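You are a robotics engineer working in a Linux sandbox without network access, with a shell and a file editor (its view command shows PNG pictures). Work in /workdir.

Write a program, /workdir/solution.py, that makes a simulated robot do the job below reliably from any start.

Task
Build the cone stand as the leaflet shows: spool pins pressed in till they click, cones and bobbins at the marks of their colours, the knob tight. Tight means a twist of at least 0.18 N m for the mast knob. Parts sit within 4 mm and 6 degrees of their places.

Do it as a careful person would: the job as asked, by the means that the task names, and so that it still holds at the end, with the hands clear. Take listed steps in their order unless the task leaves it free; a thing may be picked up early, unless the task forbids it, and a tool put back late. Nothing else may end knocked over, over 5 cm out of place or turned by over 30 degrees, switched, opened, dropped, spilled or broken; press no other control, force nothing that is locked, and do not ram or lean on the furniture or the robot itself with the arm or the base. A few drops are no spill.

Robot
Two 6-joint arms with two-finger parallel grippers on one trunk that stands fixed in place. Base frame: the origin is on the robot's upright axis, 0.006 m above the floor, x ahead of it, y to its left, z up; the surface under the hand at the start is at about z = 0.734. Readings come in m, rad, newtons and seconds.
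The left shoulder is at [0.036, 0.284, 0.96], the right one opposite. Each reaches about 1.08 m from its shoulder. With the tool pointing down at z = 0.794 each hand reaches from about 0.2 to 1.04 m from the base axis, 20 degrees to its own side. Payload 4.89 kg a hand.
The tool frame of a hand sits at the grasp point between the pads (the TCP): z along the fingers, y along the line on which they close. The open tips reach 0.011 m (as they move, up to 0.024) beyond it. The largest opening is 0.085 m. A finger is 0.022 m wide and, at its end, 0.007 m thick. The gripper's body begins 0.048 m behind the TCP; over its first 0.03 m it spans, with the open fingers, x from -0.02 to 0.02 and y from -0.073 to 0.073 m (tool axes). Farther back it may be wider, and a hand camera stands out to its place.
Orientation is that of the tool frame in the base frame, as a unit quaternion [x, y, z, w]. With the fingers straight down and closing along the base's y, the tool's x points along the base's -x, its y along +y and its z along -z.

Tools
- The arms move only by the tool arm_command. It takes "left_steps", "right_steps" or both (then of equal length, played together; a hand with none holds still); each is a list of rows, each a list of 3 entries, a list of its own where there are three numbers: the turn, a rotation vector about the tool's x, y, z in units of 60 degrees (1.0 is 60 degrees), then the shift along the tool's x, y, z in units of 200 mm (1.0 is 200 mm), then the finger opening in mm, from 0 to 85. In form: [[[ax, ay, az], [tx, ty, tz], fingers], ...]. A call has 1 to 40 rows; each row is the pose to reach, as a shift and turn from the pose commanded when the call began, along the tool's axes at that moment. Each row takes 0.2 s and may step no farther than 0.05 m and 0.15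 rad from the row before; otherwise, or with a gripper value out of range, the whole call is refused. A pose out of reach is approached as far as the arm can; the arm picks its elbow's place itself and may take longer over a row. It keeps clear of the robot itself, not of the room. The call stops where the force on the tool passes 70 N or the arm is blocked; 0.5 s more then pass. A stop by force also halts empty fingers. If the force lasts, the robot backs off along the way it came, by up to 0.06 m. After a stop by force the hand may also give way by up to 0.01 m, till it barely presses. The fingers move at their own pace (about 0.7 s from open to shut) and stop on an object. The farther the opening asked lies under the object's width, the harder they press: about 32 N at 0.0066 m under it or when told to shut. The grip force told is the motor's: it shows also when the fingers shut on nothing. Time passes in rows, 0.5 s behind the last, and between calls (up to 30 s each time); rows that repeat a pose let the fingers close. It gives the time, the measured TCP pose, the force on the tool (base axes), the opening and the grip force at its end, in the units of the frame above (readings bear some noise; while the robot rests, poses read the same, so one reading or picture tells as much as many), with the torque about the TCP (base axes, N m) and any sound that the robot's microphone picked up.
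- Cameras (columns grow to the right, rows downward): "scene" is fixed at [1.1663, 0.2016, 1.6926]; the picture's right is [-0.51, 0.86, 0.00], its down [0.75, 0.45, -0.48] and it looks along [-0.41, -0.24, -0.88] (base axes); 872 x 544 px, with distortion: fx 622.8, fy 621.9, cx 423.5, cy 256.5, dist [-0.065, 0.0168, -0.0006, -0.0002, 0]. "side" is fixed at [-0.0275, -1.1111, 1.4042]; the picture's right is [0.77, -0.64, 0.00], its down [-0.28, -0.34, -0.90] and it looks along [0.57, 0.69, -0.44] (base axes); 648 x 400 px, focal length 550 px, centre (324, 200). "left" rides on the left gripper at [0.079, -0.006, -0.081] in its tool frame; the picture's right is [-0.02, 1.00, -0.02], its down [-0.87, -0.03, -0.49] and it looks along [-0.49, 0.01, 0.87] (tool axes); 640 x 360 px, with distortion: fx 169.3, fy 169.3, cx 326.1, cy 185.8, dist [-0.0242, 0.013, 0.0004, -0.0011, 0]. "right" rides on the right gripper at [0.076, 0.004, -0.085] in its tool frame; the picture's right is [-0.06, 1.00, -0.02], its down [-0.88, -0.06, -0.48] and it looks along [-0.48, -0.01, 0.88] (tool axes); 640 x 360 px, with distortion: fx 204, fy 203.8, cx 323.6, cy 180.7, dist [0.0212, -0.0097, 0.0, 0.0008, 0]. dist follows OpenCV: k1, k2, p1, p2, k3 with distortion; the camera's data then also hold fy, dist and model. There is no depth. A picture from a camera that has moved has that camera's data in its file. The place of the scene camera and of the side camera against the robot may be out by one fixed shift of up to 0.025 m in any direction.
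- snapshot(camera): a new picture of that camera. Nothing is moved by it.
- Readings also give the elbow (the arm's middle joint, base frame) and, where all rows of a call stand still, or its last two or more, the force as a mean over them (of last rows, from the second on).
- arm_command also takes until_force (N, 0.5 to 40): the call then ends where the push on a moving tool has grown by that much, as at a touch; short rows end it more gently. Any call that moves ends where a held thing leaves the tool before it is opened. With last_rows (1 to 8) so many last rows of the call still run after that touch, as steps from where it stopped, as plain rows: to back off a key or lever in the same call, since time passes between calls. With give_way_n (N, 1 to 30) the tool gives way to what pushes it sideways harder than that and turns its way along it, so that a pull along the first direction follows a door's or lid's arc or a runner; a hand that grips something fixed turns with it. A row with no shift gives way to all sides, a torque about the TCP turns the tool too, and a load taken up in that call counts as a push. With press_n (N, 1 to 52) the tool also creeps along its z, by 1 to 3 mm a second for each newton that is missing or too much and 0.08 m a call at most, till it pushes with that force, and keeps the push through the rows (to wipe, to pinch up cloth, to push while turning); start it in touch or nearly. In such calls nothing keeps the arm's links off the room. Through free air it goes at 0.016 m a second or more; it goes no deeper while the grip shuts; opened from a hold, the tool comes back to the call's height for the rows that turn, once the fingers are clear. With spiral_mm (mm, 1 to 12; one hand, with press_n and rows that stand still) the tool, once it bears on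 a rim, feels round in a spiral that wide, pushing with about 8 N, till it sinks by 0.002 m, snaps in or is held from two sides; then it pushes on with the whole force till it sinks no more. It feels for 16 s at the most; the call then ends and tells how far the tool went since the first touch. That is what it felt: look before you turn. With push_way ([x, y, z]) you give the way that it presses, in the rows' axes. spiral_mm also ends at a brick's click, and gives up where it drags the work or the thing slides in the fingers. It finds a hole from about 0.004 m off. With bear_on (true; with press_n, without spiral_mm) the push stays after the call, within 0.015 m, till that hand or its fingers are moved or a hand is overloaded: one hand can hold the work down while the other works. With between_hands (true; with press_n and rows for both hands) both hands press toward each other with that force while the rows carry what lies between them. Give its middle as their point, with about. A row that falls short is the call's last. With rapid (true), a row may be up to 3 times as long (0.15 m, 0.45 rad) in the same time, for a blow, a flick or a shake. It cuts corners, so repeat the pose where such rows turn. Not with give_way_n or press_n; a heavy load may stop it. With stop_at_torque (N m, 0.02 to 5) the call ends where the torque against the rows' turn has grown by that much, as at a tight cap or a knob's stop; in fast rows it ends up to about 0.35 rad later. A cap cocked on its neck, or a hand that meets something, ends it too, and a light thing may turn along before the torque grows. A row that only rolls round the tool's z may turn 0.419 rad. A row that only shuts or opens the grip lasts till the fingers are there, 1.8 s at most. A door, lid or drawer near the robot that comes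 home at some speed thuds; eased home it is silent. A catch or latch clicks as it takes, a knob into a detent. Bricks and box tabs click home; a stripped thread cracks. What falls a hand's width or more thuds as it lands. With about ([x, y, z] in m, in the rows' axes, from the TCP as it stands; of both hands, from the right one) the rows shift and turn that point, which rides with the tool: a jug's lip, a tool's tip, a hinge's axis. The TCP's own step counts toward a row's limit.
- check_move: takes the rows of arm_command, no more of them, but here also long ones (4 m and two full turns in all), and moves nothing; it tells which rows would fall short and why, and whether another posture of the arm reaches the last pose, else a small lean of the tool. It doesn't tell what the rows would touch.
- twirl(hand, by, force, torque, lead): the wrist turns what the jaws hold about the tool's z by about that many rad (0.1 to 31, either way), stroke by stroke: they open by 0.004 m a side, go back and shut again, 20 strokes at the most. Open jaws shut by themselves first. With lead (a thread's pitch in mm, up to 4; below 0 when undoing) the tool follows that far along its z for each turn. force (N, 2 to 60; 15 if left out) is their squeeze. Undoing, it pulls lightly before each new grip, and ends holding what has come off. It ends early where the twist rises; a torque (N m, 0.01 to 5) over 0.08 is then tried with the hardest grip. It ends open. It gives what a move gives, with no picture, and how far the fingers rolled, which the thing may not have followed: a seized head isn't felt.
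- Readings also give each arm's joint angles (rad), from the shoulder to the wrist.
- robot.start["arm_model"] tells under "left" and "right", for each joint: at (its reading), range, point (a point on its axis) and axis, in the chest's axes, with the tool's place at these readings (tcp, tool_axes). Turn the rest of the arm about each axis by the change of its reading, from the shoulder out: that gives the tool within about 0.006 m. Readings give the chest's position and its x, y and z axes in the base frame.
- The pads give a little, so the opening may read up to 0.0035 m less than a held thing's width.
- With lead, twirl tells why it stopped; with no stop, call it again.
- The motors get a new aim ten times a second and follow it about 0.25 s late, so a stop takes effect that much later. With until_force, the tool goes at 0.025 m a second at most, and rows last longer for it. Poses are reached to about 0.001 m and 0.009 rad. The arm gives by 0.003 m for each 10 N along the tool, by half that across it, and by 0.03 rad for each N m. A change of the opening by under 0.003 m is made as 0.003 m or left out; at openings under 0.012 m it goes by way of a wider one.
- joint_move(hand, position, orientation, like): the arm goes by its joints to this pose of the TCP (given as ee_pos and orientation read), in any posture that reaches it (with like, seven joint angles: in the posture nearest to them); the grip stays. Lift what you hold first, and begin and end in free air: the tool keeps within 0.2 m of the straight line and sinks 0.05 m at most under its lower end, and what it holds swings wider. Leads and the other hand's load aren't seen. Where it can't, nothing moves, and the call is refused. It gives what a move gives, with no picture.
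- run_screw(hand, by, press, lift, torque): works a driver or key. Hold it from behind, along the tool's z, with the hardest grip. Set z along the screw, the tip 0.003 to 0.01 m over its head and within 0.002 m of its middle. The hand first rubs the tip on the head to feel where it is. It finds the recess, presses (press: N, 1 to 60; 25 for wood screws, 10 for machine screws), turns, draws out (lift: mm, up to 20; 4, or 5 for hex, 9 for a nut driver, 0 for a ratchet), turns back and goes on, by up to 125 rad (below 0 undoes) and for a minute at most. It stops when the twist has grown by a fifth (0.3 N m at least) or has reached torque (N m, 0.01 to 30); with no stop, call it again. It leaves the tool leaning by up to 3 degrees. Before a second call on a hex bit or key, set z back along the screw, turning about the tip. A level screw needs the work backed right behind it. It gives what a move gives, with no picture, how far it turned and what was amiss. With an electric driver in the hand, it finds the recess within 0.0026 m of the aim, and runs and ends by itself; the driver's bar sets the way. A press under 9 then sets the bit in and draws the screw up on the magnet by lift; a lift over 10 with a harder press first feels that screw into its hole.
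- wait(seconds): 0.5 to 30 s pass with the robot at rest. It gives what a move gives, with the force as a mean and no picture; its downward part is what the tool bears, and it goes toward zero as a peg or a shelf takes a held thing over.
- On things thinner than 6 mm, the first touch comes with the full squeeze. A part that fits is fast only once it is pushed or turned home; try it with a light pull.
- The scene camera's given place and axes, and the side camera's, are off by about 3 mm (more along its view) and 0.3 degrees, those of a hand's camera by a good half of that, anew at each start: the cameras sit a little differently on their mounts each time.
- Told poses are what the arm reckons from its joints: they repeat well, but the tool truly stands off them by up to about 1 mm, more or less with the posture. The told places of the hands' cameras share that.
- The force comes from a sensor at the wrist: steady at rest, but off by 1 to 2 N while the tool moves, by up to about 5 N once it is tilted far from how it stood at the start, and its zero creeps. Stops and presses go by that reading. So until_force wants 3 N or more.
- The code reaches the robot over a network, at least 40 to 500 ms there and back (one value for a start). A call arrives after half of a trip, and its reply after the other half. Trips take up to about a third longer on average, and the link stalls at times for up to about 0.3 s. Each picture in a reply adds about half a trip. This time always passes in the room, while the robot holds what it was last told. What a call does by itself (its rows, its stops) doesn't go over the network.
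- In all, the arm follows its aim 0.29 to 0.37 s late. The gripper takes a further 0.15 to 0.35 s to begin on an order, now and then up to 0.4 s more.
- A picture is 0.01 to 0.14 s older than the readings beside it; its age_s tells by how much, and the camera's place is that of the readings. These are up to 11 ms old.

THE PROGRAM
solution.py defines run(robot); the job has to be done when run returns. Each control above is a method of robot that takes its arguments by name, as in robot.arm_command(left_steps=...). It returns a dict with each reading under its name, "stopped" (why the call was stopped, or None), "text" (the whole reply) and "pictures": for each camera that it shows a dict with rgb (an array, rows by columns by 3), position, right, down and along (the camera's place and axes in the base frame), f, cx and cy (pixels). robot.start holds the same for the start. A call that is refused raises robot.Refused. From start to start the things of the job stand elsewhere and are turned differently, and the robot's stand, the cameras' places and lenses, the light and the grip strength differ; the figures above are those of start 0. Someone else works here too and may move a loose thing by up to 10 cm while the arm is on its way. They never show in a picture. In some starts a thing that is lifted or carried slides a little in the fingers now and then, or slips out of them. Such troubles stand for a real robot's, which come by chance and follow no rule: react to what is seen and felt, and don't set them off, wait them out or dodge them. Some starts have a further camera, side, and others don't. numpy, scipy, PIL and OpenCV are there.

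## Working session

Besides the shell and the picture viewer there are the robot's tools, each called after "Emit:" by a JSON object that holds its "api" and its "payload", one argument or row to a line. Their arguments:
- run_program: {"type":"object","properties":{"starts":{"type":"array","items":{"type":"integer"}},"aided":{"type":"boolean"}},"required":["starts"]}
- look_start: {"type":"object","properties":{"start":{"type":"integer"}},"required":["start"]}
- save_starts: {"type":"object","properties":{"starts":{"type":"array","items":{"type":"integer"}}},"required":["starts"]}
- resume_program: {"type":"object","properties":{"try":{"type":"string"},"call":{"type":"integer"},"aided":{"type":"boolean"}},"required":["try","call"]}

Start 0 reads:
time_s: 0.0
left_ee_pos: [0.6446, 0.1816, 1.0477]
left_orientation: [0.0, 1.0, 0.0, 0.001]
left_force: [0.0, 0.0, 0.0]
left_torque: [0.0, 0.0, 0.0]
left_gripper_width: 0.0853
left_grasp_force: 0.0
left_joint angles: [0.173, 0.316, 0.0, 1.447, 1.763, 1.571, 0.173]
left_elbow: [0.1892, 0.3901, 1.3639]
right_ee_pos: [0.5896, -0.263, 1.0188]
right_orientation: [0.0, 1.0, 0.001, 0.001]
right_force: [0.0, 0.0, 0.0]
right_torque: [0.0, 0.0, 0.0]
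right_gripper_width: 0.0853
right_grasp_force: 0.0
right_joint angles: [0.042, 0.147, 0.0, 1.733, 1.881, 1.569, 0.042]
right_elbow: [0.122, -0.41, 1.3802]
chest position: [0.0, 0.0001, 0.9601]
chest axes: [[1.0, 0.0, 0.0], [0.0, 1.0, 0.0], [0.0, 0.0, 1.0]]
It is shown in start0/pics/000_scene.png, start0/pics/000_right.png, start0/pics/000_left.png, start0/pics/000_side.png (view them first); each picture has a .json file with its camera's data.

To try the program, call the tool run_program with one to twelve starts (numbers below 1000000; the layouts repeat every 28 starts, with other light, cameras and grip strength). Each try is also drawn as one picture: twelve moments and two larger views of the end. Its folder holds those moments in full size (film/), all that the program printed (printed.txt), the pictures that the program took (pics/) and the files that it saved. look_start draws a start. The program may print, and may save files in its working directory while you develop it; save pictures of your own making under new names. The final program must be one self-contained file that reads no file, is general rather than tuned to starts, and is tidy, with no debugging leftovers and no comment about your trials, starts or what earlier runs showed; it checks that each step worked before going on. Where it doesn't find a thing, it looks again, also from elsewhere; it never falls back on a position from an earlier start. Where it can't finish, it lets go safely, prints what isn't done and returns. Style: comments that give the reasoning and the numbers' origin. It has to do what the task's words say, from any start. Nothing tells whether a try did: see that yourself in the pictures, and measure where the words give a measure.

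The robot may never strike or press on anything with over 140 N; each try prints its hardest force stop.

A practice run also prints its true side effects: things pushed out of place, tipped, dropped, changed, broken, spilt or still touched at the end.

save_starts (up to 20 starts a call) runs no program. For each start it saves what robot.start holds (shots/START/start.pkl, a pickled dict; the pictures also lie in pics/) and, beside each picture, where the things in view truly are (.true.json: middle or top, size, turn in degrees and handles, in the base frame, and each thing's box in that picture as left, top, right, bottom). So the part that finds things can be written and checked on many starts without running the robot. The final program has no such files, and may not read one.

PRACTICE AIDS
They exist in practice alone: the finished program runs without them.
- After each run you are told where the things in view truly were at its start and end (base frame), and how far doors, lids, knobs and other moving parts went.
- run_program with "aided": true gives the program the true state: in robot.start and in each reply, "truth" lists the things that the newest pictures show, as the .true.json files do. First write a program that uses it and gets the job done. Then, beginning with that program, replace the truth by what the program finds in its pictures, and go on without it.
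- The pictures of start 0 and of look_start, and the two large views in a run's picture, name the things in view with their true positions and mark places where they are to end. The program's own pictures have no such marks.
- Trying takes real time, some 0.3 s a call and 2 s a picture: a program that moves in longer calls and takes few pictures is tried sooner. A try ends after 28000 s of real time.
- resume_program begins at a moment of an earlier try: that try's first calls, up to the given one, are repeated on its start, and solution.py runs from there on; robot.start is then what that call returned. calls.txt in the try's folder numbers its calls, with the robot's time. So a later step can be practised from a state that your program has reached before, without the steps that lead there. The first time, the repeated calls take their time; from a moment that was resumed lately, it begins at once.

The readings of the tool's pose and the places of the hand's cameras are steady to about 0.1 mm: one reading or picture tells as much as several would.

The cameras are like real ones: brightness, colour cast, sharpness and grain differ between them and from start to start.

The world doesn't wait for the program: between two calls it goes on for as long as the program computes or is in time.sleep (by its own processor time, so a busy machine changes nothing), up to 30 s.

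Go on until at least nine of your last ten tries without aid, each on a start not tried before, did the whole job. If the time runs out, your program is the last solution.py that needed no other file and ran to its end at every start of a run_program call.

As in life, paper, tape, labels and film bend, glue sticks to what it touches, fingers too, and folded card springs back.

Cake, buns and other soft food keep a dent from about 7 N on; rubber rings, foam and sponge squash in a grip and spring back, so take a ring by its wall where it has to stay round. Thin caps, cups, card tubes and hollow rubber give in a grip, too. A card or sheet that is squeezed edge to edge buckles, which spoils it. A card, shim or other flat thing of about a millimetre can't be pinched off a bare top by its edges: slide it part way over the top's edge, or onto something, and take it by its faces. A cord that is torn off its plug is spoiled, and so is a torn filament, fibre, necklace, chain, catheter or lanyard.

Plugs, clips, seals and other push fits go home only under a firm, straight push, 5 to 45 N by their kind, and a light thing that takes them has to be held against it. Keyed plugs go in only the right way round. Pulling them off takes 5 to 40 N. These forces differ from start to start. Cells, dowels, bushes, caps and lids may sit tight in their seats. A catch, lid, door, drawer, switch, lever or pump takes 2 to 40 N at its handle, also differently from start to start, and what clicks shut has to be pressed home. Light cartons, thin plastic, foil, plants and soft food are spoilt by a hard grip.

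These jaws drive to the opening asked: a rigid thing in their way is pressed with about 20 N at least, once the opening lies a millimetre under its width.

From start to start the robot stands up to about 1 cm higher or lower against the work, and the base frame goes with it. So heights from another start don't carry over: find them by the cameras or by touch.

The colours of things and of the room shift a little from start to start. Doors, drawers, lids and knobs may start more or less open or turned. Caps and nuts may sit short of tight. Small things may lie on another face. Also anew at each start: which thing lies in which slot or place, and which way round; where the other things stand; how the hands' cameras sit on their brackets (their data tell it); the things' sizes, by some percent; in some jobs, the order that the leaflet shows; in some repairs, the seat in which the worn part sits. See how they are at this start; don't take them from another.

```bash
cd /workdir; ls -laR . | head -50; for f in start0/pics/*.json; do echo $f; cat $f; echo; done; nproc; free -g; python3 -c "import cv2, scipy, numpy; print(cv2.__version__, scipy.__version__, numpy.__version__)"; pip list 2>/dev/null
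```

```text
.:
total 16
drwxr-xr-x  4 agent agent 4096 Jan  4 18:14 .
drwxr-xr-x 22 root  root  4096 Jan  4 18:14 ..
drwxr-xr-x  2 agent agent 4096 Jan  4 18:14 pics
drwxr-xr-x  3 agent agent 4096 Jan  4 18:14 start0

./pics:
total 8
drwxr-xr-x 2 agent agent 4096 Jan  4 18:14 .
drwxr-xr-x 4 agent agent 4096 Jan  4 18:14 ..

./start0:
total 12
drwxr-xr-x 3 agent agent 4096 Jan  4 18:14 .
drwxr-xr-x 4 agent agent 4096 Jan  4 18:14 ..
drwxr-xr-x 2 agent agent 4096 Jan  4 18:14 pics

./start0/pics:
total 1652
drwxr-xr-x 2 agent agent   4096 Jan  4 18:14 .
drwxr-xr-x 3 agent agent   4096 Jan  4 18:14 ..
-rw-r--r-- 1 agent agent    276 Jan  1  1970 000_left.json
-rw-r--r-- 1 agent agent 333158 Jan  1  1970 000_left.png
-rw-r--r-- 1 agent agent    275 Jan  1  1970 000_right.json
-rw-r--r-- 1 agent agent 290896 Jan  1  1970 000_right.png
-rw-r--r-- 1 agent agent    277 Jan  1  1970 000_scene.json
-rw-r--r-- 1 agent agent 689523 Jan  1  1970 000_scene.png
-rw-r--r-- 1 agent agent    200 Jan  1  1970 000_side.json
-rw-r--r-- 1 agent agent 342371 Jan  1  1970 000_side.png
start0/pics/000_left.json
{"position": [0.5651, 0.1764, 1.1282], "right": [0.0236, 0.9994, 0.0228], "down": [0.8685, -0.0317, 0.4947], "along": [0.4951, 0.0081, -0.8687], "f": 169.3, "cx": 326.1, "cy": 185.8, "fy": 169.3, "dist": [-0.0242, 0.013, 0.0004, -0.0011, 0], "model": "radial", "age_s": 0.021}
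start0/pics/000_right.json
{"position": [0.5127, -0.2583, 1.1043], "right": [0.0609, 0.9979, 0.0185], "down": [0.8747, -0.0623, 0.4806], "along": [0.4808, -0.0131, -0.8768], "f": 204.0, "cx": 323.6, "cy": 180.7, "fy": 203.8, "dist": [0.0212, -0.0097, 0.0, 0.0008, 0], "model": "radial", "age_s": 0.023}
start0/pics/000_scene.json
{"position": [1.1663, 0.2016, 1.6926], "right": [-0.5084, 0.8611, 0.0], "down": [0.7549, 0.4456, -0.4812], "along": [-0.4144, -0.2446, -0.8766], "f": 622.8, "cx": 423.5, "cy": 256.5, "fy": 621.9, "dist": [-0.065, 0.0168, -0.0006, -0.0002, 0], "model": "radial", "age_s": 0.075}
start0/pics/000_side.json
{"position": [-0.0275, -1.1111, 1.4042], "right": [0.7698, -0.6383, 0.0], "down": [-0.2839, -0.3423, -0.8957], "along": [0.5717, 0.6895, -0.4447], "f": 549.5, "cx": 324.0, "cy": 200.0, "age_s": 0.084}
2
               total        used        free      shared  buff/cache   available
Mem:               3           0           3           0           0           3
Swap:              0           0           0
4.12.0 1.16.1 2.3.5
```

View /workdir/start0/pics/000_scene.png

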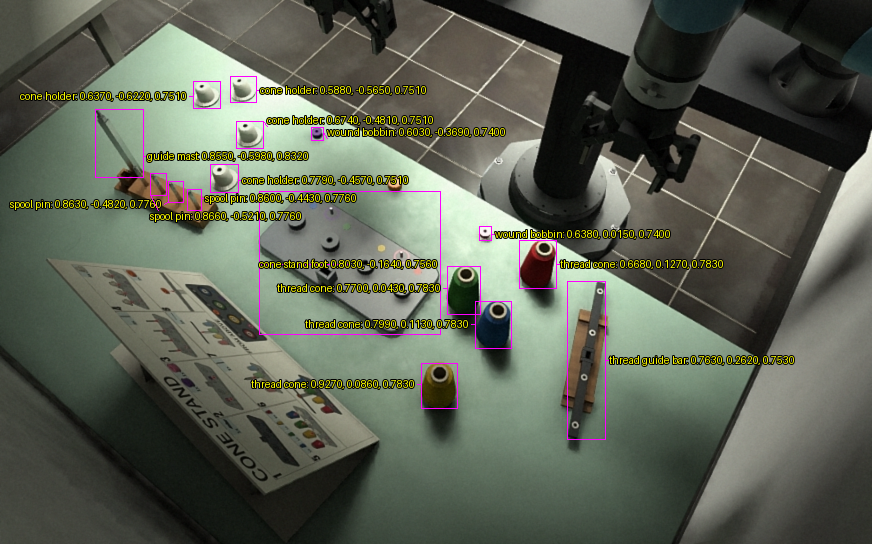

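View /workdir/start0/pics/000_right.png

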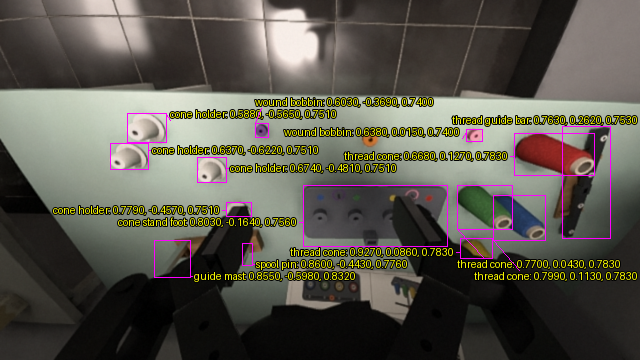

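View /workdir/start0/pics/000_left.png

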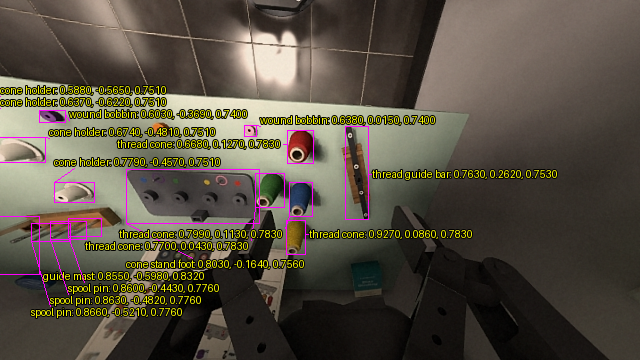

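View /workdir/start0/pics/000_side.png

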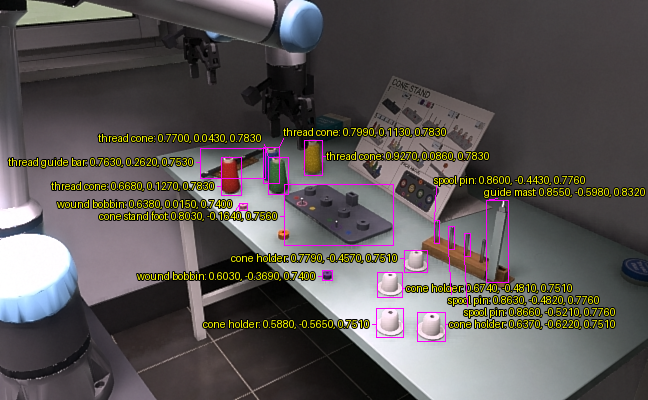

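Emit:
{"api": "save_starts", "payload": {
  "starts": [0,1,2,3,4,5,6,7,8,9,10,11,12,13]
}}

```text
shots/0: start.pkl, pics/000_scene.true.json, pics/000_right.true.json, pics/000_left.true.json, pics/000_side.true.json
shots/1: start.pkl, pics/000_scene.true.json, pics/000_right.true.json, pics/000_left.true.json, pics/000_side.true.json
shots/2: start.pkl, pics/000_scene.true.json, pics/000_right.true.json, pics/000_left.true.json, pics/000_side.true.json
shots/3: start.pkl, pics/000_scene.true.json, pics/000_right.true.json, pics/000_left.true.json, pics/000_side.true.json
shots/4: start.pkl, pics/000_scene.true.json, pics/000_right.true.json, pics/000_left.true.json, pics/000_side.true.json
shots/5: start.pkl, pics/000_scene.true.json, pics/000_right.true.json, pics/000_left.true.json, pics/000_side.true.json
shots/6: start.pkl, pics/000_scene.true.json, pics/000_right.true.json, pics/000_left.true.json, pics/000_side.true.json
shots/7: start.pkl, pics/000_scene.true.json, pics/000_right.true.json, pics/000_left.true.json, pics/000_side.true.json
shots/8: start.pkl, pics/000_scene.true.json, pics/000_right.true.json, pics/000_left.true.json, pics/000_side.true.json
shots/9: start.pkl, pics/000_scene.true.json, pics/000_right.true.json, pics/000_left.true.json, pics/000_side.true.json
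shots/10: start.pkl, pics/000_scene.true.json, pics/000_right.true.json, pics/000_left.true.json, pics/000_side.true.json
shots/11: start.pkl, pics/000_scene.true.json, pics/000_right.true.json, pics/000_left.true.json, pics/000_side.true.json
shots/12: start.pkl, pics/000_scene.true.json, pics/000_right.true.json, pics/000_left.true.json, pics/000_side.true.json
shots/13: start.pkl, pics/000_scene.true.json, pics/000_right.true.json, pics/000_left.true.json, pics/000_side.true.json
```

```bash
cd /workdir; ls -R shots/0; cat shots/0/pics/000_scene.true.json; echo; python3 -c "
import pickle
d=pickle.load(open('shots/0/start.pkl','rb'))
for k,v in d.items():
    if k=='pictures':
        for c,p in v.items(): print(c,{a:(b if a!='rgb' else b.shape) for a,b in p.items()})
    else: print(k,v)
"
```

```text
shots/0:
pics
start.pkl

shots/0/pics:
000_left.json
000_left.png
000_left.true.json
000_right.json
000_right.png
000_right.true.json
000_scene.json
000_scene.png
000_scene.true.json
000_side.json
000_side.png
000_side.true.json
{"time_s": 0.0, "things": [{"name": "cone stand foot", "centre": [0.803, -0.164, 0.756], "size": [0.303, 0.142, 0.043], "yaw": -95.0, "tilt": 0, "foot_top_z": [0.734, 0.777], "box": [259, 191, 440, 334]}, {"name": "cone holder", "centre": [0.779, -0.457, 0.751], "size": [0.051, 0.048, 0.034], "yaw": -19.0, "tilt": 0, "foot_top_z": [0.734, 0.768], "box": [210, 164, 238, 192]}, {"name": "thread cone", "centre": [0.668, 0.127, 0.783], "size": [0.055, 0.052, 0.098], "yaw": -106.0, "tilt": 0, "foot_top_z": [0.734, 0.832], "box": [519, 240, 556, 288]}, {"name": "cone holder", "centre": [0.637, -0.622, 0.751], "size": [0.051, 0.048, 0.034], "yaw": 174.0, "tilt": 0, "foot_top_z": [0.734, 0.768], "box": [193, 81, 220, 108]}, {"name": "thread cone", "centre":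 [0.927, 0.086, 0.783], "size": [0.055, 0.052, 0.098], "yaw": -22.0, "tilt": 0, "foot_top_z": [0.734, 0.832], "box": [421, 363, 457, 408]}, {"name": "cone holder", "centre": [0.674, -0.481, 0.751], "size": [0.051, 0.048, 0.034], "yaw": -158.0, "tilt": 0, "foot_top_z": [0.734, 0.768], "box": [236, 121, 263, 148]}, {"name": "thread cone", "centre": [0.77, 0.043, 0.783], "size": [0.055, 0.052, 0.098], "yaw": 77.0, "tilt": 0, "foot_top_z": [0.734, 0.832], "box": [447, 266, 480, 314]}, {"name": "cone holder", "centre": [0.588, -0.565, 0.751], "size": [0.051, 0.048, 0.034], "yaw": 91.0, "tilt": 0, "foot_top_z": [0.734, 0.768], "box": [230, 76, 256, 102]}, {"name": "thread cone", "centre": [0.799, 0.113, 0.783], "size": [0.055, 0.052, 0.098], "yaw": 127.0, "tilt": 0, "foot_top_z": [0.734, 0.832], "box": [475, 301, 511, 348]}, {"name": "wound bobbin", "centre": [0.638, 0.015, 0.74], "size": [0.021, 0.02, 0.012], "yaw": 163.0, "tilt": 0, "foot_top_z": [0.734, 0.746], "box": [479, 226, 491, 240]}, {"name": "wound bobbin", "centre": [0.603, -0.369, 0.74], "size": [0.021, 0.02, 0.012], "yaw": 0.0, "tilt": 0, "foot_top_z": [0.734, 0.746], "box": [311, 127, 323, 140]}, {"name": "guide mast", "centre": [0.855, -0.598, 0.832], "size": [0.018, 0.01, 0.185], "yaw": 98.0, "tilt": 0, "foot_top_z": [0.739, 0.924], "box": [95, 109, 143, 177]}, {"name": "thread guide bar", "centre": [0.763, 0.262, 0.753], "size": [0.264, 0.019, 0.012], "yaw": 14.0, "tilt": 0, "foot_top_z": [0.747, 0.759], "box": [567, 281, 605, 439]}, {"name": "spool pin", "centre": [0.86, -0.443, 0.776], "size": [0.008, 0.008, 0.073], "yaw": 105.0, "tilt": 0, "foot_top_z": [0.739, 0.812], "box": [187, 189, 201, 210]}, {"name": "spool pin", "centre": [0.863, -0.482, 0.776], "size": [0.008, 0.008, 0.073], "yaw": 72.0, "tilt": 0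, "foot_top_z": [0.739, 0.812], "box": [168, 181, 183, 202]}, {"name": "spool pin", "centre": [0.866, -0.521, 0.776], "size": [0.008, 0.008, 0.073], "yaw": 53.0, "tilt": 0, "foot_top_z": [0.739, 0.812], "box": [150, 173, 166, 195]}]}
stopped None
text time_s: 0.0
left_ee_pos: [0.6446, 0.1816, 1.0477]
left_orientation: [0.0, 1.0, 0.0, 0.001]
left_force: [0.0, 0.0, 0.0]
left_torque: [0.0, 0.0, 0.0]
left_gripper_width: 0.0853
left_grasp_force: 0.0
left_joint angles: [0.173, 0.316, 0.0, 1.447, 1.763, 1.571, 0.173]
left_elbow: [0.1892, 0.3901, 1.3639]
right_ee_pos: [0.5896, -0.263, 1.0188]
right_orientation: [0.0, 1.0, 0.001, 0.001]
right_force: [0.0, 0.0, 0.0]
right_torque: [0.0, 0.0, 0.0]
right_gripper_width: 0.0853
right_grasp_force: 0.0
right_joint angles: [0.042, 0.147, 0.0, 1.733, 1.881, 1.569, 0.042]
right_elbow: [0.122, -0.41, 1.3802]
chest position: [0.0, 0.0001, 0.9601]
chest axes: [[1.0, 0.0, 0.0], [0.0, 1.0, 0.0], [0.0, 0.0, 1.0]]
time_s 0.0
left_ee_pos [0.6446, 0.1816, 1.0477]
left_orientation [0.0, 1.0, 0.0, 0.001]
left_force [0.0, 0.0, 0.0]
left_torque [0.0, 0.0, 0.0]
left_gripper_width 0.0853
left_grasp_force 0.0
left_joint angles [0.173, 0.316, 0.0, 1.447, 1.763, 1.571, 0.173]
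left_elbow [0.1892, 0.3901, 1.3639]
right_ee_pos [0.5896, -0.263, 1.0188]
right_orientation [0.0, 1.0, 0.001, 0.001]
right_force [0.0, 0.0, 0.0]
right_torque [0.0, 0.0, 0.0]
right_gripper_width 0.0853
right_grasp_force 0.0
right_joint angles [0.042, 0.147, 0.0, 1.733, 1.881, 1.569, 0.042]
right_elbow [0.122, -0.41, 1.3802]
chest position [0.0, 0.0001, 0.9601]
chest axes [[1.0, 0.0, 0.0], [0.0, 1.0, 0.0], [0.0, 0.0, 1.0]]
scene {'position': array([1.1663, 0.2016, 1.6926]), 'right': array([-0.5084,  0.8611,  0.    ]), 'down': array([ 0.7549,  0.4456, -0.4812]), 'along': array([-0.4144, -0.2446, -0.8766]), 'f': 622.8, 'cx': 423.5, 'cy': 256.5, 'fy': 621.9, 'dist': array([-0.065 ,  0.0168, -0.0006, -0.0002,  0.    ]), 'model': 'radial', 'age_s': 0.075, 'rgb': (544, 872, 3)}
right {'position': array([ 0.5127, -0.2583,  1.1043]), 'right': array([0.0609, 0.9979, 0.0185]), 'down': array([ 0.8747, -0.0623,  0.4806]), 'along': array([ 0.4808, -0.0131, -0.8768]), 'f': 204.0, 'cx': 323.6, 'cy': 180.7, 'fy': 203.8, 'dist': array([ 0.0212, -0.0097,  0.    ,  0.0008,  0.    ]), 'model': 'radial', 'age_s': 0.023, 'rgb': (360, 640, 3)}
left {'position': array([0.5651, 0.1764, 1.1282]), 'right': array([0.0236, 0.9994, 0.0228]), 'down': array([ 0.8685, -0.0317,  0.4947]), 'along': array([ 0.4951,  0.0081, -0.8687]), 'f': 169.3, 'cx': 326.1, 'cy': 185.8, 'fy': 169.3, 'dist': array([-0.0242,  0.013 ,  0.0004, -0.0011,  0.    ]), 'model': 'radial', 'age_s': 0.021, 'rgb': (360, 640, 3)}
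side {'position': array([-0.0275, -1.1111,  1.4042]), 'right': array([ 0.7698, -0.6383,  0.    ]), 'down': array([-0.2839, -0.3423, -0.8957]), 'along': array([ 0.5717,  0.6895, -0.4447]), 'f': 549.5, 'cx': 324.0, 'cy': 200.0, 'age_s': 0.084, 'rgb': (400, 648, 3)}
arm_model {'left': {'at': [0.17349, 0.31521, 0.0, 1.44653, 1.76278, 1.57149, 0.17366], 'range': [[-2.96706, 2.96706], [-1.65806, 1.95477], [0.0, 0.0], [0.03491, 2.86234], [-1.15192, 4.76475], [-2.96706, 2.96706], [-3.05433, 3.05433]], 'point': [[0.06, 0.42, 0.0], [0.0362, 0.2841, 0.0], [0.0362, 0.2841, 0.0], [0.1886, 0.3904, 0.4041], [0.5677, 0.3239, 0.3296], [0.5457, 0.1988, 0.3296], [0.6444, 0.1816, 0.2297]], 'axis': [[0.0, 0.0, -1.0], [0.1726, 0.985, 0.0], [0.0, 0.0, 0.0], [0.1726, 0.985, 0.0], [-0.1726, -0.985, 0.0], [0.985, -0.1726, 0.001], [-0.0011, -0.0006, 1.0]], 'slides': [False, False, False, False, False, False, False], 'tcp': [0.6445, 0.1817, 0.0877], 'tool_axes': [[-1.0, -0.0001, -0.0011], [-0.0001, 1.0, 0.0006], [0.0011, 0.0006, -1.0]]}, 'right': {'at': [0.04259, 0.14678, 0.0, 1.73381, 1.88164, 1.56957, 0.04206], 'range': [[-2.96706, 2.96706], [-1.65806, 1.95477], [0.0, 0.0], [0.03491, 2.86234], [-1.15192, 4.76475], [-2.96706, 2.96706], [-3.05433, 3.05433]], 'point': [[0.06, -0.42, 0.0], [0.0541, -0.2821, 0.0], [0.0541, -0.2821, 0.0], [0.1218, -0.4104, 0.4204], [0.4948, -0.3945, 0.3009], [0.4894, -0.2676, 0.3009], [0.5894, -0.2632, 0.201]], 'axis': [[0.0, 0.0, 1.0], [-0.0426, 0.9991, 0.0], [0.0, 0.0, 0.0], [-0.0426, 0.9991, 0.0], [0.0426, -0.9991, 0.0], [-0.9991, -0.0426, -0.0011], [0.001, 0.0013, -1.0]], 'slides': [False, False, False, False, False, False, False], 'tcp': [0.5896, -0.263, 0.059], 'tool_axes': [[-1.0, -0.0006, -0.001], [-0.0006, 1.0, 0.0013], [0.001, 0.0013, -1.0]]}}
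```

Emit:
{"api": "save_starts", "payload": {
  "starts": [14,15,16,17,18,19,20,21,22,23,24,25,26,27]
}}

```text
shots/14: start.pkl, pics/000_scene.true.json, pics/000_right.true.json, pics/000_left.true.json, pics/000_side.true.json
shots/15: start.pkl, pics/000_scene.true.json, pics/000_right.true.json, pics/000_left.true.json, pics/000_side.true.json
shots/16: start.pkl, pics/000_scene.true.json, pics/000_right.true.json, pics/000_left.true.json, pics/000_side.true.json
shots/17: start.pkl, pics/000_scene.true.json, pics/000_right.true.json, pics/000_left.true.json, pics/000_side.true.json
shots/18: start.pkl, pics/000_scene.true.json, pics/000_right.true.json, pics/000_left.true.json, pics/000_side.true.json
shots/19: start.pkl, pics/000_scene.true.json, pics/000_right.true.json, pics/000_left.true.json, pics/000_side.true.json
shots/20: start.pkl, pics/000_scene.true.json, pics/000_right.true.json, pics/000_left.true.json, pics/000_side.true.json
shots/21: start.pkl, pics/000_scene.true.json, pics/000_right.true.json, pics/000_left.true.json, pics/000_side.true.json
shots/22: start.pkl, pics/000_scene.true.json, pics/000_right.true.json, pics/000_left.true.json, pics/000_side.true.json
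shots/23: start.pkl, pics/000_scene.true.json, pics/000_right.true.json, pics/000_left.true.json, pics/000_side.true.json
shots/24: start.pkl, pics/000_scene.true.json, pics/000_right.true.json, pics/000_left.true.json, pics/000_side.true.json
shots/25: start.pkl, pics/000_scene.true.json, pics/000_right.true.json, pics/000_left.true.json, pics/000_side.true.json
shots/26: start.pkl, pics/000_scene.true.json, pics/000_right.true.json, pics/000_left.true.json, pics/000_side.true.json
shots/27: start.pkl, pics/000_scene.true.json, pics/000_right.true.json, pics/000_left.true.json, pics/000_side.true.json
```

```bash
cd /workdir; mkdir -p dev v; cat > dev/m1.py <<'E'
import pickle,cv2,numpy as np,json
for s in range(28):
    d=pickle.load(open(f'shots/{s}/start.pkl','rb'))
    P=d['pictures']
    print(s,[(c,P[c]['rgb'].shape[:2],P[c]['f']) for c in P], P['scene']['position'],P['scene']['along'], d['left_ee_pos'],d['right_ee_pos'])
for g in range(5):
    ims=[]
    for s in range(g*6,g*6+6):
        if s<28:
            im=pickle.load(open(f'shots/{s}/start.pkl','rb'))['pictures']['scene']['rgb'][:,:,::-1].copy()
            cv2.putText(im,str(s),(10,30),0,1,(0,255,255),2)
        else: im=np.zeros((544,872,3),np.uint8)
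        ims.append(cv2.resize(im,(872,544)))
    cv2.imwrite(f'v/scenes{g}.png',np.vstack([np.hstack(ims[i:i+2]) for i in (0,2,4)]))
E
python3 dev/m1.py
```

```text
0 [('scene', (544, 872), 622.8), ('right', (360, 640), 204.0), ('left', (360, 640), 169.3), ('side', (400, 648), 549.5)] [1.1663 0.2016 1.6926] [-0.4144 -0.2446 -0.8766] [0.6446, 0.1816, 1.0477] [0.5896, -0.263, 1.0188]
1 [('scene', (544, 872), 652.5), ('right', (360, 640), 209.4), ('left', (360, 640), 172.4), ('side', (400, 648), 549.5)] [0.2904 0.2913 1.6947] [ 0.5004 -0.2854 -0.8174] [0.5538, 0.3093, 1.0336] [0.6793, -0.2435, 1.0031]
2 [('scene', (544, 872), 608.9), ('right', (360, 640), 211.7), ('left', (360, 640), 237.6), ('side', (400, 648), 549.5)] [ 0.4336 -0.5304  1.8068] [ 0.263   0.509  -0.8196] [0.5852, 0.4375, 1.0598] [0.4378, -0.5463, 1.0378]
3 [('scene', (544, 872), 514.3), ('right', (360, 640), 186.6), ('left', (360, 640), 187.3), ('side', (400, 648), 523.0)] [0.8332 0.6873 1.6476] [-0.1459 -0.5112 -0.847 ] [0.5382, 0.2898, 1.0359] [0.6009, -0.1113, 1.0278]
4 [('scene', (544, 872), 612.2), ('right', (360, 640), 186.0), ('left', (360, 640), 191.1), ('side', (400, 648), 549.5)] [ 0.3498 -0.692   1.6909] [ 0.3702  0.5246 -0.7667] [0.5284, 0.1879, 1.0185] [0.3962, -0.6268, 1.0507]
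5 [('scene', (544, 872), 458.5), ('right', (360, 640), 193.7), ('left', (360, 640), 195.7), ('side', (400, 648), 549.5)] [ 0.7019 -0.5217  1.6424] [ 0.1759  0.5423 -0.8216] [0.6684, 0.3556, 1.0362] [0.6343, -0.1618, 1.0249]
6 [('scene', (544, 872), 497.1), ('right', (360, 640), 170.5), ('left', (360, 640), 153.8), ('side', (400, 648), 549.5)] [ 1.0557 -0.8036  1.6146] [-0.2273  0.5872 -0.7769] [0.5485, 0.1204, 1.0602] [0.6206, -0.302, 1.0669]
7 [('scene', (544, 872), 656.8), ('right', (360, 640), 193.9), ('left', (360, 640), 154.4), ('side', (400, 648), 549.5)] [ 0.4781 -0.7415  1.6563] [ 0.2692  0.6648 -0.6968] [0.5595, 0.286, 0.9839] [0.4222, -0.5569, 1.1031]
8 [('scene', (544, 872), 578.9), ('right', (360, 640), 185.1), ('left', (360, 640), 170.6), ('side', (400, 648), 549.5)] [0.5283 0.4495 1.3399] [ 0.3243 -0.7058 -0.6298] [0.5546, 0.0828, 1.0391] [0.643, -0.4451, 1.0226]
9 [('scene', (544, 872), 546.9), ('right', (360, 640), 175.4), ('left', (360, 640), 168.7), ('side', (400, 648), 549.5)] [0.5283 0.4891 1.7402] [ 0.2828 -0.4424 -0.8511] [0.5518, 0.2784, 1.0222] [0.6705, -0.2305, 1.0435]
10 [('scene', (544, 872), 689.2), ('right', (360, 640), 240.9), ('left', (360, 640), 173.3), ('side', (400, 648), 527.4)] [ 0.2208 -1.0563  1.6196] [ 0.4252  0.7044 -0.5684] [0.6377, 0.3783, 1.0732] [0.549, -0.2288, 1.0812]
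11 [('scene', (544, 872), 667.5), ('right', (360, 640), 196.8), ('left', (360, 640), 189.4), ('side', (400, 648), 549.5)] [0.5568 0.492  1.7425] [ 0.3027 -0.5134 -0.803 ] [0.5334, 0.1733, 1.0567] [0.6876, -0.4035, 1.0564]
12 [('scene', (544, 872), 581.0), ('right', (360, 640), 205.4), ('left', (360, 640), 170.2), ('side', (400, 648), 520.9)] [0.599  0.4261 1.6177] [ 0.204  -0.523  -0.8276] [0.5522, 0.0972, 1.0882] [0.6257, -0.4432, 1.0686]
13 [('scene', (544, 872), 595.0), ('right', (360, 640), 212.0), ('left', (360, 640), 200.4), ('side', (400, 648), 549.5)] [0.6087 0.5462 1.6952] [ 0.2481 -0.5529 -0.7955] [0.5357, 0.1642, 1.0528] [0.6231, -0.2735, 1.0692]
14 [('scene', (544, 872), 564.5), ('right', (360, 640), 199.9), ('left', (360, 640), 180.7), ('side', (400, 648), 526.4)] [ 0.2072 -0.5081  1.7558] [ 0.4437  0.3472 -0.8262] [0.5538, 0.2453, 1.0543] [0.3796, -0.6356, 0.9814]
15 [('scene', (544, 872), 526.5), ('right', (360, 640), 176.4), ('left', (360, 640), 193.3), ('side', (400, 648), 549.5)] [0.5678 0.5036 1.7287] [ 0.2556 -0.4754 -0.8418] [0.518, 0.2145, 1.0518] [0.5202, -0.3264, 1.0768]
16 [('scene', (544, 872), 599.1), ('right', (360, 640), 214.3), ('left', (360, 640), 215.9), ('side', (400, 648), 549.5)] [ 1.0797 -0.5905  1.7698] [-0.3264  0.4876 -0.8098] [0.6159, 0.3339, 0.998] [0.6901, -0.2594, 1.0389]
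17 [('scene', (544, 872), 543.8), ('right', (360, 640), 232.9), ('left', (360, 640), 169.8), ('side', (400, 648), 549.5)] [ 0.836  -0.7434  1.6365] [-0.0712  0.6248 -0.7775] [0.6289, 0.2389, 1.0198] [0.5728, -0.2239, 1.0785]
18 [('scene', (544, 872), 524.9), ('right', (360, 640), 175.0), ('left', (360, 640), 189.9), ('side', (400, 648), 549.5)] [ 0.6126 -0.8505  1.4328] [ 0.2227  0.7112 -0.6668] [0.5341, 0.1711, 1.0067] [0.6876, -0.3557, 1.0744]
19 [('scene', (544, 872), 491.9), ('right', (360, 640), 184.3), ('left', (360, 640), 170.0), ('side', (400, 648), 549.5)] [ 0.578  -0.8156  1.5957] [ 0.2414  0.5967 -0.7653] [0.5981, 0.2354, 1.0535] [0.5681, -0.2084, 1.0053]
20 [('scene', (544, 872), 526.6), ('right', (360, 640), 191.9), ('left', (360, 640), 179.8), ('side', (400, 648), 520.2)] [0.7348 0.568  1.6649] [ 0.0393 -0.5555 -0.8306] [0.6267, 0.3505, 0.9896] [0.6055, -0.1793, 1.044]
21 [('scene', (544, 872), 649.7), ('right', (360, 640), 177.3), ('left', (360, 640), 238.1), ('side', (400, 648), 549.5)] [ 1.0327 -0.8667  1.966 ] [-0.1652  0.5319 -0.8305] [0.5365, 0.1636, 1.0546] [0.6573, -0.3688, 1.0344]
22 [('scene', (544, 872), 517.1), ('right', (360, 640), 171.5), ('left', (360, 640), 201.2), ('side', (400, 648), 549.5)] [ 1.0601 -0.8839  1.5174] [-0.2984  0.6528 -0.6963] [0.6238, 0.2255, 1.0578] [0.5608, -0.305, 1.0226]
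23 [('scene', (544, 872), 476.3), ('right', (360, 640), 176.7), ('left', (360, 640), 183.7), ('side', (400, 648), 549.5)] [0.8792 0.51   1.662 ] [-0.1449 -0.499  -0.8544] [0.5461, 0.1277, 1.0357] [0.6518, -0.4211, 0.9908]
24 [('scene', (544, 872), 676.8), ('right', (360, 640), 198.3), ('left', (360, 640), 197.1), ('side', (400, 648), 549.5)] [ 0.2343 -0.5987  1.669 ] [ 0.4912  0.4848 -0.7236] [0.6559, 0.3899, 1.0772] [0.416, -0.5971, 0.9967]
25 [('scene', (544, 872), 466.9), ('right', (360, 640), 235.5), ('left', (360, 640), 189.4), ('side', (400, 648), 549.5)] [ 0.9984 -0.6546  1.5956] [-0.2172  0.6026 -0.7679] [0.5053, 0.3206, 1.023] [0.5669, -0.2387, 1.0346]
26 [('scene', (544, 872), 656.8), ('right', (360, 640), 202.8), ('left', (360, 640), 220.5), ('side', (400, 648), 549.5)] [ 0.409  -0.7735  1.6004] [ 0.3501  0.688  -0.6356] [0.5877, 0.3094, 1.0791] [0.4234, -0.5594, 1.0531]
27 [('scene', (544, 872), 518.3), ('right', (360, 640), 189.2), ('left', (360, 640), 202.0), ('side', (400, 648), 549.5)] [ 0.4318 -0.583   1.8085] [ 0.2551  0.4576 -0.8518] [0.5297, 0.3431, 1.0647] [0.4321, -0.576, 1.1335]
```

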